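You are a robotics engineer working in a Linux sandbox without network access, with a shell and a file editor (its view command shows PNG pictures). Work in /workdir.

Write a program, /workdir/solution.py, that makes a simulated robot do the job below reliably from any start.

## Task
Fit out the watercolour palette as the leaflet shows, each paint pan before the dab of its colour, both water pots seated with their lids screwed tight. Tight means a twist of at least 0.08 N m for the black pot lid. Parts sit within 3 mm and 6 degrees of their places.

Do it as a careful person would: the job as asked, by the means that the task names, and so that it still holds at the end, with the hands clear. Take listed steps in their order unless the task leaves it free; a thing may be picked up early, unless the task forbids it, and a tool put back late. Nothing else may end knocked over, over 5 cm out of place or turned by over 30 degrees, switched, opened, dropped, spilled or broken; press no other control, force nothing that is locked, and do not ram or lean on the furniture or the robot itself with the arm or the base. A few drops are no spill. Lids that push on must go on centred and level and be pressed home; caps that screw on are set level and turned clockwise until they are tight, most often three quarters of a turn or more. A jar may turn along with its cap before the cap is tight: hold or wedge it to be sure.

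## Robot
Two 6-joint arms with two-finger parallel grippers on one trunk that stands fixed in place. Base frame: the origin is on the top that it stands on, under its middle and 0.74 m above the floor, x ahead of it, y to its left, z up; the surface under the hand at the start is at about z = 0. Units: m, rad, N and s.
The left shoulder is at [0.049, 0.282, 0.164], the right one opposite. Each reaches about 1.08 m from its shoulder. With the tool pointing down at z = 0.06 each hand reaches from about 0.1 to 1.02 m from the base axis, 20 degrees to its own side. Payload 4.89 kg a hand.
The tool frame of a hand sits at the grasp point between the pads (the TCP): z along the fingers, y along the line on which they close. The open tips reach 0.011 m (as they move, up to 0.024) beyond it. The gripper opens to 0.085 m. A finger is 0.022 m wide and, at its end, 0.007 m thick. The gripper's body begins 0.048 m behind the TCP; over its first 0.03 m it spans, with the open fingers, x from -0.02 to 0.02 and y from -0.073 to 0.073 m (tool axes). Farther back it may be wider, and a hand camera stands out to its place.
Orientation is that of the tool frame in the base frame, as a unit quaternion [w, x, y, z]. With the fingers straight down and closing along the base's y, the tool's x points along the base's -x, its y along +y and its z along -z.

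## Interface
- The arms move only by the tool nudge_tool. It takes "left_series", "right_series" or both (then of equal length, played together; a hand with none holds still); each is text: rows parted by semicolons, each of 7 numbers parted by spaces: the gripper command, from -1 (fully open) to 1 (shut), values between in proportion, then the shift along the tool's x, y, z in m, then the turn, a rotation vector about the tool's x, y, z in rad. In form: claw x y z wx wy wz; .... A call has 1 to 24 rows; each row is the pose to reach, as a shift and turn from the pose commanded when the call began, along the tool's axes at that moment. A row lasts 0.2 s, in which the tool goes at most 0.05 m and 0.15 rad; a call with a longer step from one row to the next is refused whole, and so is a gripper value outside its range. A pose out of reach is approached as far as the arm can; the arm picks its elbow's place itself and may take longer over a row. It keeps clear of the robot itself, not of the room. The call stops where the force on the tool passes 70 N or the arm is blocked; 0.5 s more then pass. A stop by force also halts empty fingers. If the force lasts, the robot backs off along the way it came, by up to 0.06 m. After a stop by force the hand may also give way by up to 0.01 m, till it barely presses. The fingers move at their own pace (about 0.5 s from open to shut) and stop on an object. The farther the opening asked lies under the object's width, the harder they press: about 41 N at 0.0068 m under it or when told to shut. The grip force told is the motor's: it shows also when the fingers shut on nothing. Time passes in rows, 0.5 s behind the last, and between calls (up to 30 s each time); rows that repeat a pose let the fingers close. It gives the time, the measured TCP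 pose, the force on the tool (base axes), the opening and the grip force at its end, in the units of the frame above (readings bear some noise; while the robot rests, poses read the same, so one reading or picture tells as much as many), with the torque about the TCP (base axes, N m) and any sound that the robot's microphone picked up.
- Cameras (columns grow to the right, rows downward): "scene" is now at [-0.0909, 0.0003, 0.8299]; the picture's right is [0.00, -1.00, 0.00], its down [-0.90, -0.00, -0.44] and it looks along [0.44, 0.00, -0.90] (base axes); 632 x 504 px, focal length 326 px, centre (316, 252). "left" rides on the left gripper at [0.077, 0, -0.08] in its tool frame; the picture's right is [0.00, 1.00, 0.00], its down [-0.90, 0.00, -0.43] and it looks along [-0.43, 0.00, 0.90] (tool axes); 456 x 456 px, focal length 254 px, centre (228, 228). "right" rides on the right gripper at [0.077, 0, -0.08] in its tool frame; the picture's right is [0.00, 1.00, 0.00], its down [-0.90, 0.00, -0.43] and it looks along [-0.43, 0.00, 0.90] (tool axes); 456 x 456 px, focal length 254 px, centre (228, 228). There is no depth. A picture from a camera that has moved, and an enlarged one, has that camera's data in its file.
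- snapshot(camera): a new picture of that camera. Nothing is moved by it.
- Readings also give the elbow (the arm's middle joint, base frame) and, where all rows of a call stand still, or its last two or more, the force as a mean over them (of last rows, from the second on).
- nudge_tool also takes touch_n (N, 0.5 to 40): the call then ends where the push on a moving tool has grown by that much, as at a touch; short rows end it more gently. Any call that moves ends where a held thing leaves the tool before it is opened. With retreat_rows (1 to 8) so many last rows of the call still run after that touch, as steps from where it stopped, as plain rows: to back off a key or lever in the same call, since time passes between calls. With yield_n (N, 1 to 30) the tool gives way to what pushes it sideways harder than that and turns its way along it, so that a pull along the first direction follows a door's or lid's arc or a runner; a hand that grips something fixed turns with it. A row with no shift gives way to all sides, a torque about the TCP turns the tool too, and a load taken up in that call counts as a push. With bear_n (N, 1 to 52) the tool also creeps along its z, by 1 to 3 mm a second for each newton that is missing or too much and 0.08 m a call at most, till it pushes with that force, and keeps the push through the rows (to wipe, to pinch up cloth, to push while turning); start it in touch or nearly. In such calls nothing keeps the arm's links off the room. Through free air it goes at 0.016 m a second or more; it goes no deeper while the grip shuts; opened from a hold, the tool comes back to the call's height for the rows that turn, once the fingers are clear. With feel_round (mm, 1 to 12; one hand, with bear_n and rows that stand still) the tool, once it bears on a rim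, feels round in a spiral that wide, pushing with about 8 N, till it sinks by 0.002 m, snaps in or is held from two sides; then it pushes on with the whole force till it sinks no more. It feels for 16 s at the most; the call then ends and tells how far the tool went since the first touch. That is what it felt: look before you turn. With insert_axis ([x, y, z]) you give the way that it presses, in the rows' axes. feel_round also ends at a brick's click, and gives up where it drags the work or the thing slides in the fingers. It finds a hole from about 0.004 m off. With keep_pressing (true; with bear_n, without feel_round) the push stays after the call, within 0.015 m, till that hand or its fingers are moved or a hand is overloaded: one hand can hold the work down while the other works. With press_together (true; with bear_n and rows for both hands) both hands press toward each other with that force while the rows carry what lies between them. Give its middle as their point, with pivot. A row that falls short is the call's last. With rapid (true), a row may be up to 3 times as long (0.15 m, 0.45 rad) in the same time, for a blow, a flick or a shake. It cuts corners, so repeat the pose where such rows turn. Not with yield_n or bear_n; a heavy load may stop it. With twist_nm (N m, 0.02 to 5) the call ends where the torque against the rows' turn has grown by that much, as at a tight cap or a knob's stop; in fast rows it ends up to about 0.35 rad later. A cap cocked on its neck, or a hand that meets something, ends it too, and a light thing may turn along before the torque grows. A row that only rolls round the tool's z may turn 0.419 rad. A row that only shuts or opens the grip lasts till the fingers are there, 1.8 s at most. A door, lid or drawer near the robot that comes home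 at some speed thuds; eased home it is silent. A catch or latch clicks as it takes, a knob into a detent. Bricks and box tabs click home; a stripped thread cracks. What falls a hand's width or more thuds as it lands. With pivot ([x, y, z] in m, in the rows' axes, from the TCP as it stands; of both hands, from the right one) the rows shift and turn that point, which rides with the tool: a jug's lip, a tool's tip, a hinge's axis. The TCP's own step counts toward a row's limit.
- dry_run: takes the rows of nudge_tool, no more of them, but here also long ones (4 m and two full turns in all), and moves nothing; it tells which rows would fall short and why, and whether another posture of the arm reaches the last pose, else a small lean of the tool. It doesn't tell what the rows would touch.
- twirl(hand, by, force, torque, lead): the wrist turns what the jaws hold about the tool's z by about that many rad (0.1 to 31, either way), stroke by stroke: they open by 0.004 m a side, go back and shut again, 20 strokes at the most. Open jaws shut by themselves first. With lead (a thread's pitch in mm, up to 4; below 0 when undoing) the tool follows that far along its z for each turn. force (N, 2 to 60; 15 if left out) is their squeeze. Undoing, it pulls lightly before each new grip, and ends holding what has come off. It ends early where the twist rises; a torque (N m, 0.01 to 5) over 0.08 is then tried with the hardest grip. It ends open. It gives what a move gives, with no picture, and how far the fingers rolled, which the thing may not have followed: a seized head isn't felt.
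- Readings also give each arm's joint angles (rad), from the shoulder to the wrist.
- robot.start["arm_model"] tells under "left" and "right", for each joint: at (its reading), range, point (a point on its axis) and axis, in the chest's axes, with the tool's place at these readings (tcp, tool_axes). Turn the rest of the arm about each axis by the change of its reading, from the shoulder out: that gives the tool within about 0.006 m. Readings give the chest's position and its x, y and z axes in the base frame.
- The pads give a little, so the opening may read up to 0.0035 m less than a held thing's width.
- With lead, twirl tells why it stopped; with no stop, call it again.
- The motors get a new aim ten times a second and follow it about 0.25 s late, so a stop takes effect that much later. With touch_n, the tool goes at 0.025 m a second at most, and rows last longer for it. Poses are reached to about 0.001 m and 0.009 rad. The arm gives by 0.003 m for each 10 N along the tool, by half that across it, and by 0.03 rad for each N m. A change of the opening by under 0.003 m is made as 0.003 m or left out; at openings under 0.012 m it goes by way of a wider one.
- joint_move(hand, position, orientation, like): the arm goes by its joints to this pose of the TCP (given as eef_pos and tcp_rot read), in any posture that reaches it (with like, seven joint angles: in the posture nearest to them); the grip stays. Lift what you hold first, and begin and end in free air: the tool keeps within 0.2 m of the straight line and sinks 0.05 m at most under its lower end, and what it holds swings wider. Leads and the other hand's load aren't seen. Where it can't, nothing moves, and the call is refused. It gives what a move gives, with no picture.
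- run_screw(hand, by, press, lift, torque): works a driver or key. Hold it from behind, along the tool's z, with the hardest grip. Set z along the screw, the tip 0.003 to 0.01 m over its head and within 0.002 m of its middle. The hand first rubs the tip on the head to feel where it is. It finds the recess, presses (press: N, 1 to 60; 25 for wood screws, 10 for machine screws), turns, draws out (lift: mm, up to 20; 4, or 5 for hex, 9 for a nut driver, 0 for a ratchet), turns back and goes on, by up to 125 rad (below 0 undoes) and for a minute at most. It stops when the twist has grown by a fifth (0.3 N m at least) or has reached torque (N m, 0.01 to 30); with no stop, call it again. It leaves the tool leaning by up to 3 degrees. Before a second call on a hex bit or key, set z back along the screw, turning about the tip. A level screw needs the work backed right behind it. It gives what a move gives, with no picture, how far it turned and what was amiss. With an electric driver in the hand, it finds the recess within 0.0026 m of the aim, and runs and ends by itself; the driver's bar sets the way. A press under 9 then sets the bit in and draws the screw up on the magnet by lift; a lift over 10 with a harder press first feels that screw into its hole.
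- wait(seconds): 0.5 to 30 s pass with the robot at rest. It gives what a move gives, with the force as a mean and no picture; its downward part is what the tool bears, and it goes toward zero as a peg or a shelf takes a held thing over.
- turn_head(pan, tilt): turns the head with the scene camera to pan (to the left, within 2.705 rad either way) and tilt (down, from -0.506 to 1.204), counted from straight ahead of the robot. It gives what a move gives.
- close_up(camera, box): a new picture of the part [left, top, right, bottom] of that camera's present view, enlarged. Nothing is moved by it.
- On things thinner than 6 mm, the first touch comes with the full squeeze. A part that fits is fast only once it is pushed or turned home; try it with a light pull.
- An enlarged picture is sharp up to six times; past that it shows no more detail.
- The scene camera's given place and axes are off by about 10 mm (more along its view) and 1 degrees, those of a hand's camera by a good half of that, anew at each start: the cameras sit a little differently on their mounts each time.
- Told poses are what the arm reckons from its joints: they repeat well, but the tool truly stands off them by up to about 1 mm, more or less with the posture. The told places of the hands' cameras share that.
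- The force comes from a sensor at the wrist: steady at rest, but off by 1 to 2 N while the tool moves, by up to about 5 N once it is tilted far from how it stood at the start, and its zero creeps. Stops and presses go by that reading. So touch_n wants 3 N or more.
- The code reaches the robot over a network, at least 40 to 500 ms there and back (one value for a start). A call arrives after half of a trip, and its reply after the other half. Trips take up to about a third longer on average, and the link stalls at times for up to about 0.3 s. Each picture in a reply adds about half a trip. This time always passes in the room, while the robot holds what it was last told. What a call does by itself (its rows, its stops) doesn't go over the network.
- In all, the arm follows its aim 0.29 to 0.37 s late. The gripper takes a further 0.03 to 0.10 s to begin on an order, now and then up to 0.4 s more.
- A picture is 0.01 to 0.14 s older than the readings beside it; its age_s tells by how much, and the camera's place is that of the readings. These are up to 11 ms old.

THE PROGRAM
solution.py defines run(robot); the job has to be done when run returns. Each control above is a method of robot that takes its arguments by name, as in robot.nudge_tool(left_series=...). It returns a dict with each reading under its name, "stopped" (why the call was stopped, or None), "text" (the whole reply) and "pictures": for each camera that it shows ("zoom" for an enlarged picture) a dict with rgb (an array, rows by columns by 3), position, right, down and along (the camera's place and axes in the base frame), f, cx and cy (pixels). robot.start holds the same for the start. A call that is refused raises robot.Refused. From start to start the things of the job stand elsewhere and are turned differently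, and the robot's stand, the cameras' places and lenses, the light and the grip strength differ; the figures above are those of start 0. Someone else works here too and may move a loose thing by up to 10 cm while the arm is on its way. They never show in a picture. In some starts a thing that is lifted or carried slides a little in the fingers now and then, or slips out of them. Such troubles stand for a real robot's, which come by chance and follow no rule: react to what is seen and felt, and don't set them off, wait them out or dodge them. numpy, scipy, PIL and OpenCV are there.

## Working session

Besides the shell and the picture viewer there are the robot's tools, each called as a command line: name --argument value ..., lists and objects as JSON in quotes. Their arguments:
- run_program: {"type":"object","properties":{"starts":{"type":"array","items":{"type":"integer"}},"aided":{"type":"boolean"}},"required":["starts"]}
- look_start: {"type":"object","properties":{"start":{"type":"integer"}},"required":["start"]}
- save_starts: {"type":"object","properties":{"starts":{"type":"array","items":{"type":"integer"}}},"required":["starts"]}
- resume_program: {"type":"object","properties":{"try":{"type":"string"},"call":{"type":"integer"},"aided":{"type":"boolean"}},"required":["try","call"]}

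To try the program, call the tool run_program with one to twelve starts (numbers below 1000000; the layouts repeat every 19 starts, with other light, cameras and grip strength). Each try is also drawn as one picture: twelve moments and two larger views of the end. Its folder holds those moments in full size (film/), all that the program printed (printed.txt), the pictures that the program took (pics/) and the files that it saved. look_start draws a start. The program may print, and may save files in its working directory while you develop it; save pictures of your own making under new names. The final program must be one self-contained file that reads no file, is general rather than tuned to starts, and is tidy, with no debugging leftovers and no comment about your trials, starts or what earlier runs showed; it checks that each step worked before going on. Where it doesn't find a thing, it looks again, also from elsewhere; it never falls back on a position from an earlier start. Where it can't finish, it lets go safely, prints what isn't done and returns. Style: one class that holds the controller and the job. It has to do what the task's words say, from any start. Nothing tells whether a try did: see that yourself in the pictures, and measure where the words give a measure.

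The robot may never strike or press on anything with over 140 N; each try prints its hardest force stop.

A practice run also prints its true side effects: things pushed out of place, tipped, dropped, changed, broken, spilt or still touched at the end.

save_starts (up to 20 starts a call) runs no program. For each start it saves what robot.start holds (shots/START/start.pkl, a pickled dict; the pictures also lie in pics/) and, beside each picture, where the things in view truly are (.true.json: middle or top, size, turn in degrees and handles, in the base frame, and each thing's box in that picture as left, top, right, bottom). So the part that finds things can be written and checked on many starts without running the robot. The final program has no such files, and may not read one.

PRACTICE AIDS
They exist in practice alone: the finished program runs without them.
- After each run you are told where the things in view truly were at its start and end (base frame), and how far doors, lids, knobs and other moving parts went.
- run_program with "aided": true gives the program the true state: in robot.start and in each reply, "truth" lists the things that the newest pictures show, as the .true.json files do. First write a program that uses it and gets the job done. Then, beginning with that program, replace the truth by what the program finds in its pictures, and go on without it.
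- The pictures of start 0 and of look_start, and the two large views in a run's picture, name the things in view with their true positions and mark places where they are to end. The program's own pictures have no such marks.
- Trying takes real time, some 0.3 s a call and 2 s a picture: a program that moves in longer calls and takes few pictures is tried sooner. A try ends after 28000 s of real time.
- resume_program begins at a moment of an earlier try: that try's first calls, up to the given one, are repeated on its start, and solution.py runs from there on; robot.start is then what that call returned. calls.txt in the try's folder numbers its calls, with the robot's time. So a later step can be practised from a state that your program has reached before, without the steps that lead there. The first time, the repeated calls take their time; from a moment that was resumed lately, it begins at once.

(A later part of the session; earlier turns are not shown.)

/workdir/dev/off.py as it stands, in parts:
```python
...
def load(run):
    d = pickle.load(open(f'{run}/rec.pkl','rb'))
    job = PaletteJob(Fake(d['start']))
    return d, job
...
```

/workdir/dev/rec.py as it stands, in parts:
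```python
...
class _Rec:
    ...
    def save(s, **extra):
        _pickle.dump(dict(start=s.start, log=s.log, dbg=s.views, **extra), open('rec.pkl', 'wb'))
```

View /tmp/v.png

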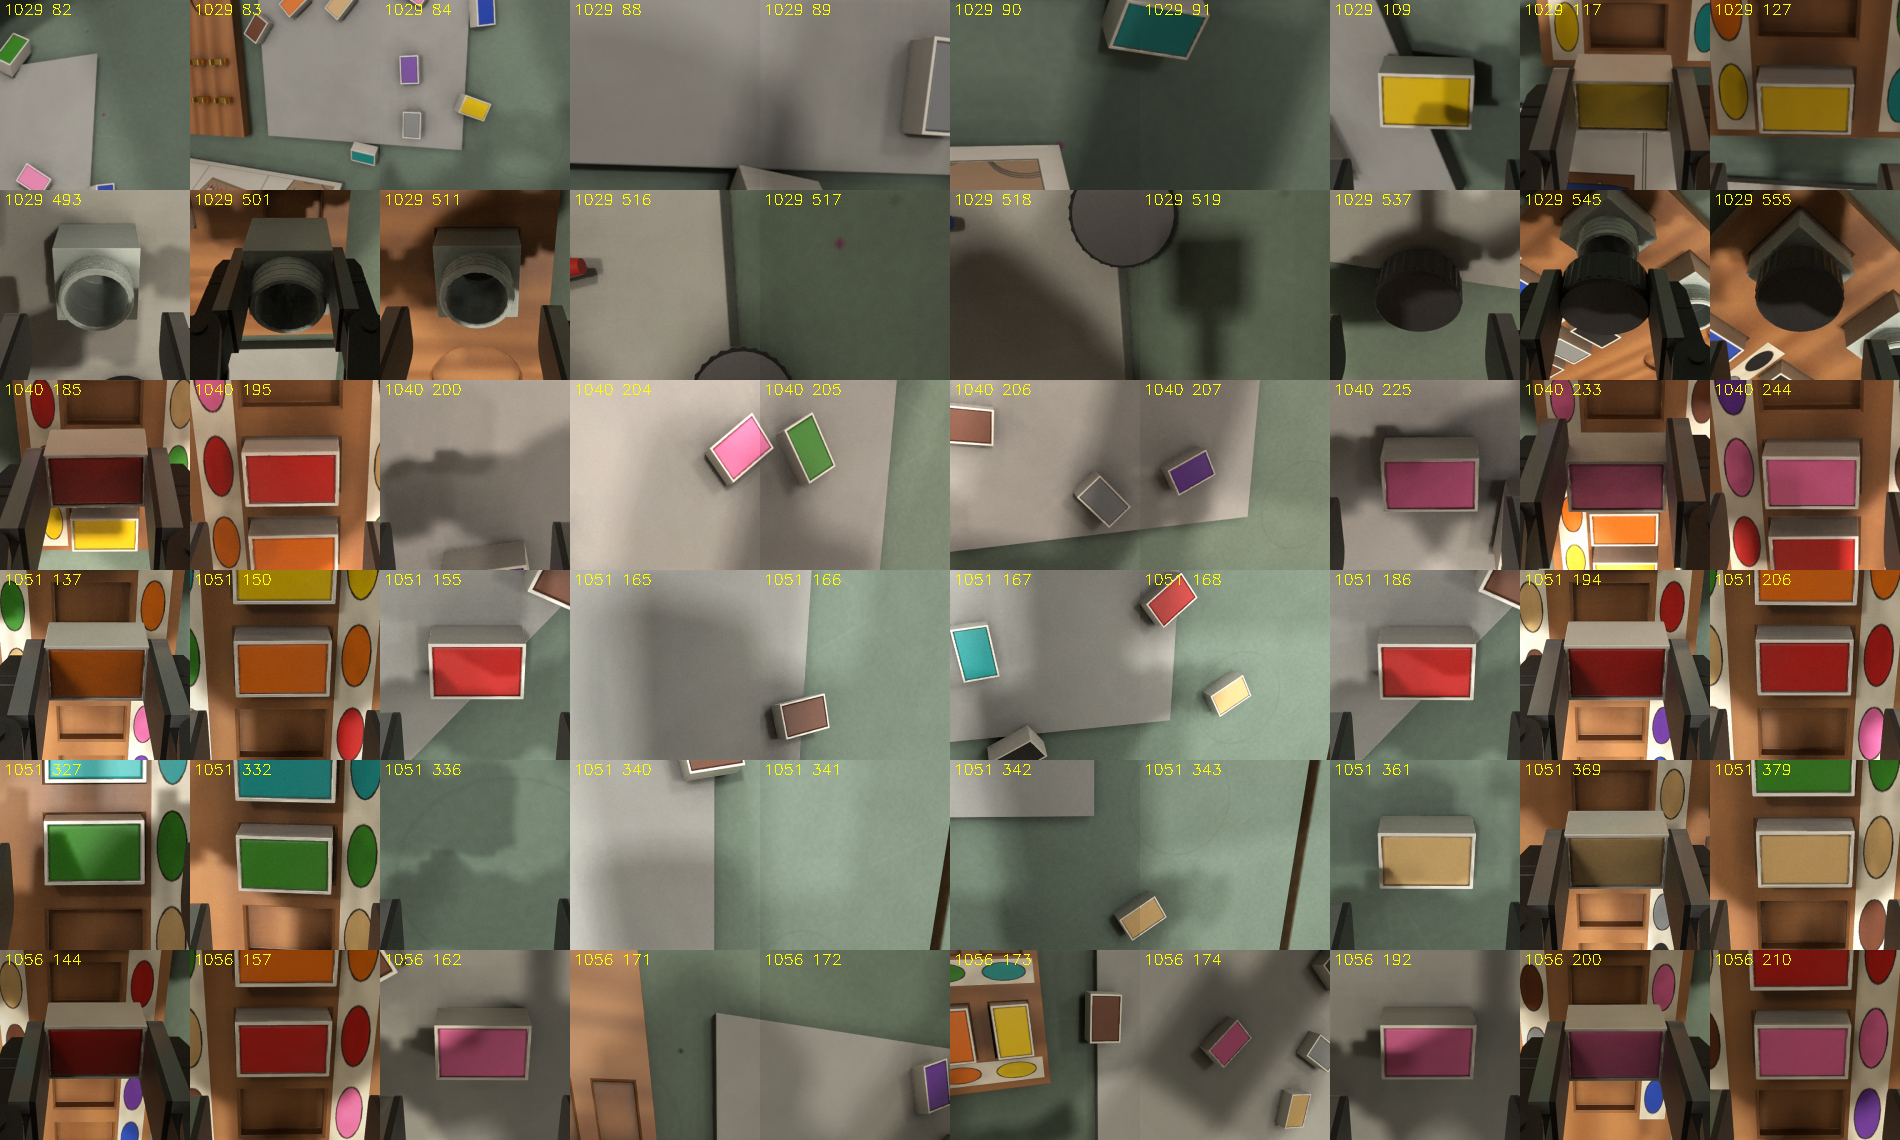

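```bash
cd /workdir; export OMP_NUM_THREADS=1 OPENBLAS_NUM_THREADS=1; cat > dev/u10.py <<'E'
import glob,os,sys,json
import numpy as np, cv2
from PIL import Image
def info(s):
    run=f'runs/038_start{s}'; L=[l.split() for l in open(run+'/calls.txt')]; names=[l[3] for l in L]
    zooms=sorted(glob.glob(run+'/pics/*_zoom.png'),key=lambda f:int(os.path.basename(f).split('_')[0]))
    calls=[i+1 for i,n in enumerate(names) if n=='close_up']
    return L,names,dict(zip(calls,zooms))
for s,cs in ((1056,(162,192)),(1051,(155,186))):
    L,names,z=info(s)
    for c in cs: print(s,c,json.load(open(z[c].replace('.png','.json')))['position'])
    print([(l[0],l[1],l[3]) for l in L[cs[0]-1:cs[0]+8]])
rows=[]
for s in (1029,1041,1042,1045,1050,1052,1055):
    L,names,z=info(s)
    pairs=[i+1 for i in range(len(names)-2) if names[i:i+2]==['close_up','snapshot']]
    ims=[]
    for c in pairs:
        im=cv2.resize(np.array(Image.open(z[c]).convert('RGB')),(88,88),interpolation=cv2.INTER_AREA); cv2.putText(im,f'{c}' if ims else f'{s}',(2,11),0,0.4,(255,255,0),1); ims.append(im)
    while len(ims)<44: ims.append(ims[0]*0)
    rows+= [np.hstack(ims[:22]),np.hstack(ims[22:]),np.full((8,88*22,3),255,np.uint8)]
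Image.fromarray(np.vstack(rows)).save('/tmp/v.png')
E
python dev/u10.py
```

```text
1056 162 [0.2545, 0.1504, 0.1635]
1056 192 [0.2871, 0.2089, 0.1656]
[('162', '211.4', 'close_up'), ('163', '211.6', 'dry_run'), ('164', '214.3', 'nudge_tool'), ('165', '215.5', 'nudge_tool'), ('166', '216.8', 'nudge_tool'), ('167', '218.3', 'nudge_tool'), ('168', '218.3', 'dry_run'), ('169', '221.0', 'nudge_tool'), ('170', '222.0', 'wait')]
1051 155 [0.3516, 0.4165, 0.1647]
1051 186 [0.352, 0.4172, 0.1661]
[('155', '198.4', 'close_up'), ('156', '198.6', 'dry_run'), ('157', '201.5', 'nudge_tool'), ('158', '202.8', 'nudge_tool'), ('159', '204.2', 'nudge_tool'), ('160', '205.2', 'wait'), ('161', '206.2', 'wait'), ('162', '206.3', 'dry_run'), ('163', '208.6', 'nudge_tool')]
```

View /tmp/v.png

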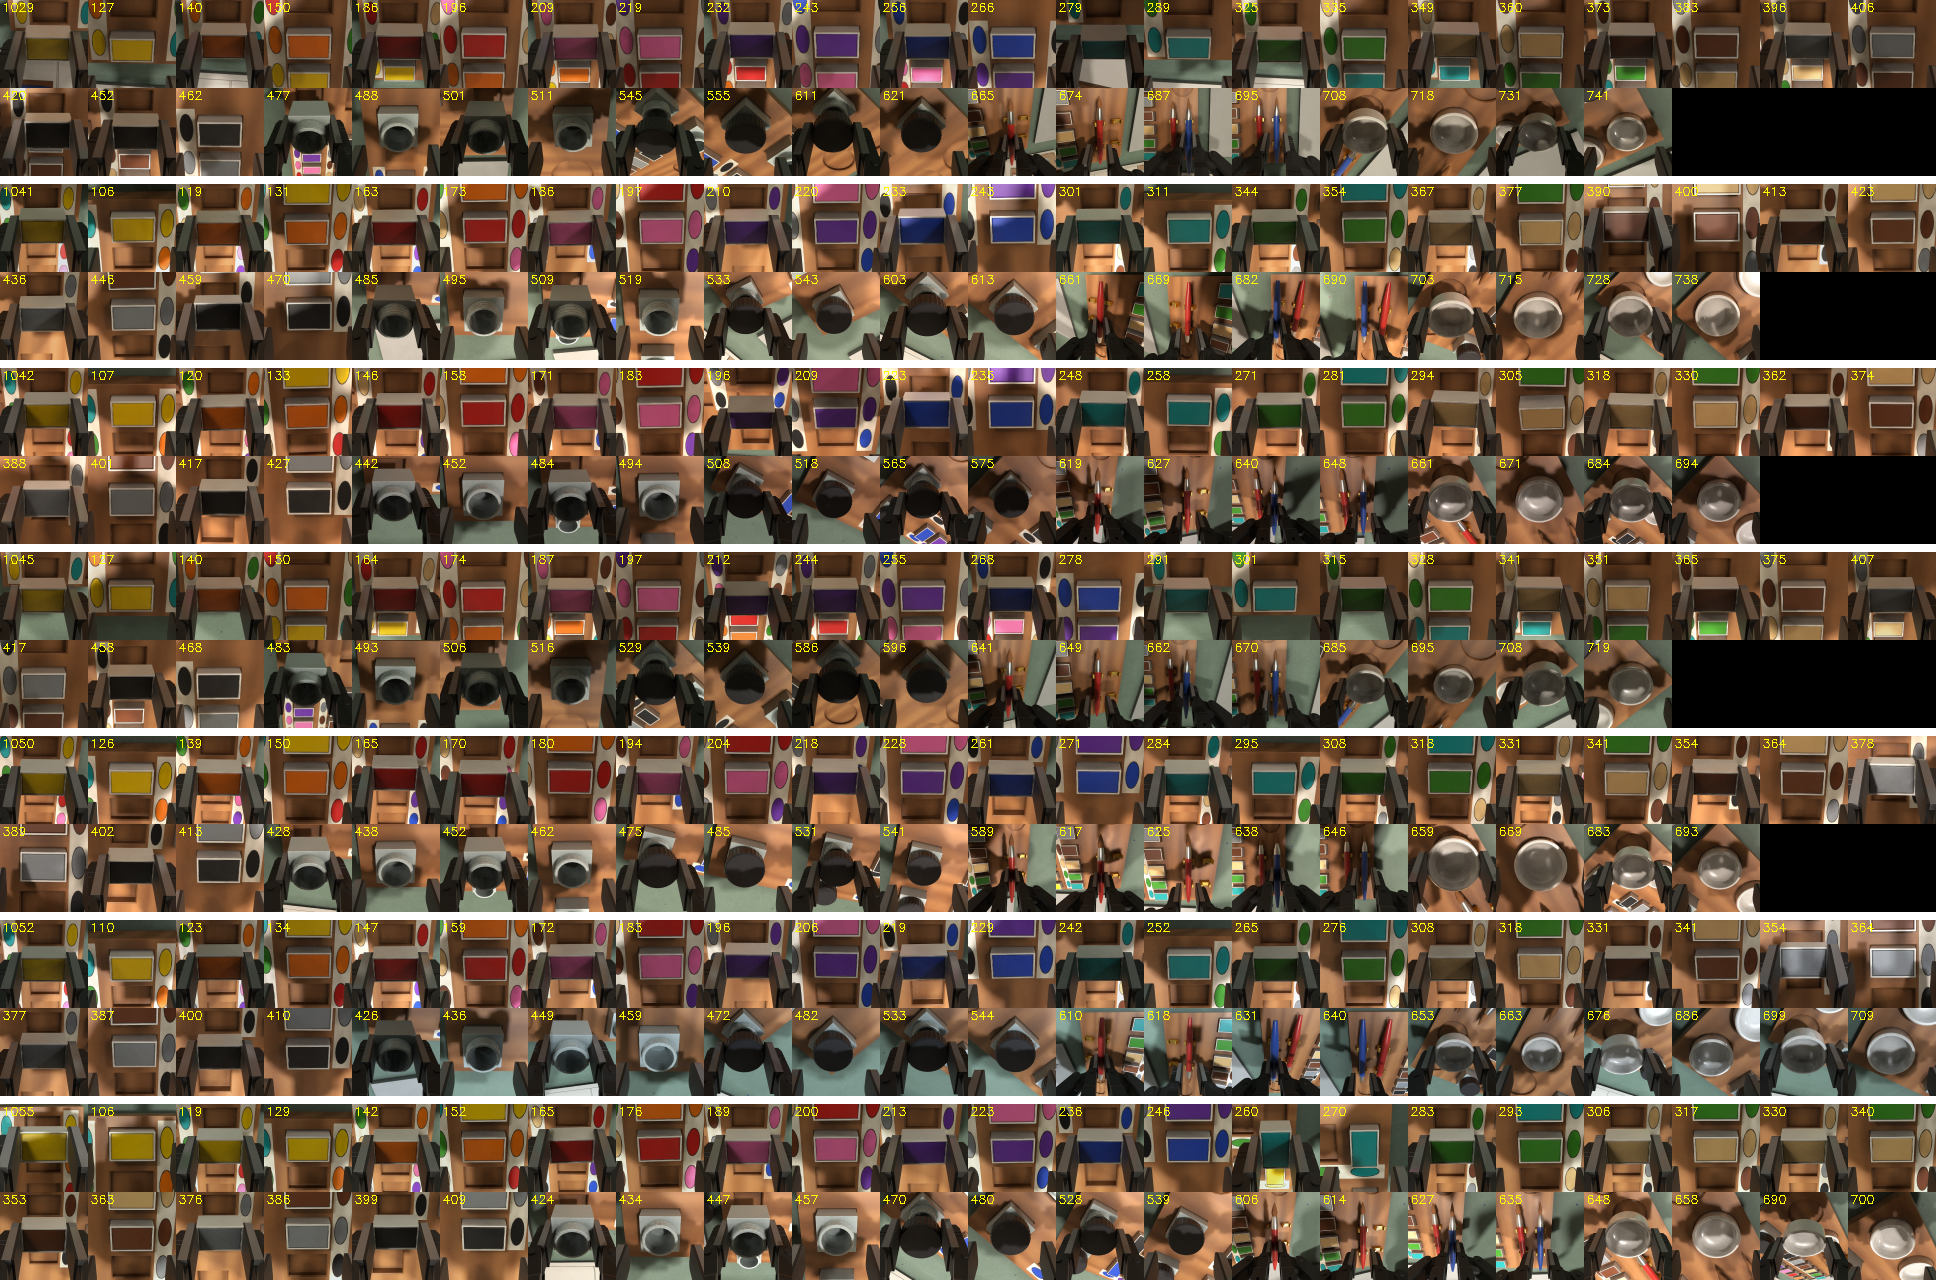

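```bash
cd /workdir; cmp solution.py runs/038_start1056/solution.py && echo "identical to the tested file"; grep -n -E "open\(|pickle|truth|imread|imwrite|DBG|print\(" solution.py; grep -c "^class " solution.py; cat runs/038_*/printed.txt | sort | uniq -c
```

```text
identical to the tested file
1807:            print("Not done: the palette was not found.")
1813:        print(f"Not done: {', '.join(undone)}." if undone else "The palette is fitted out.")
1821:        print(f"The robot refused a call: {refusal}")
1
     12 The palette is fitted out.
```

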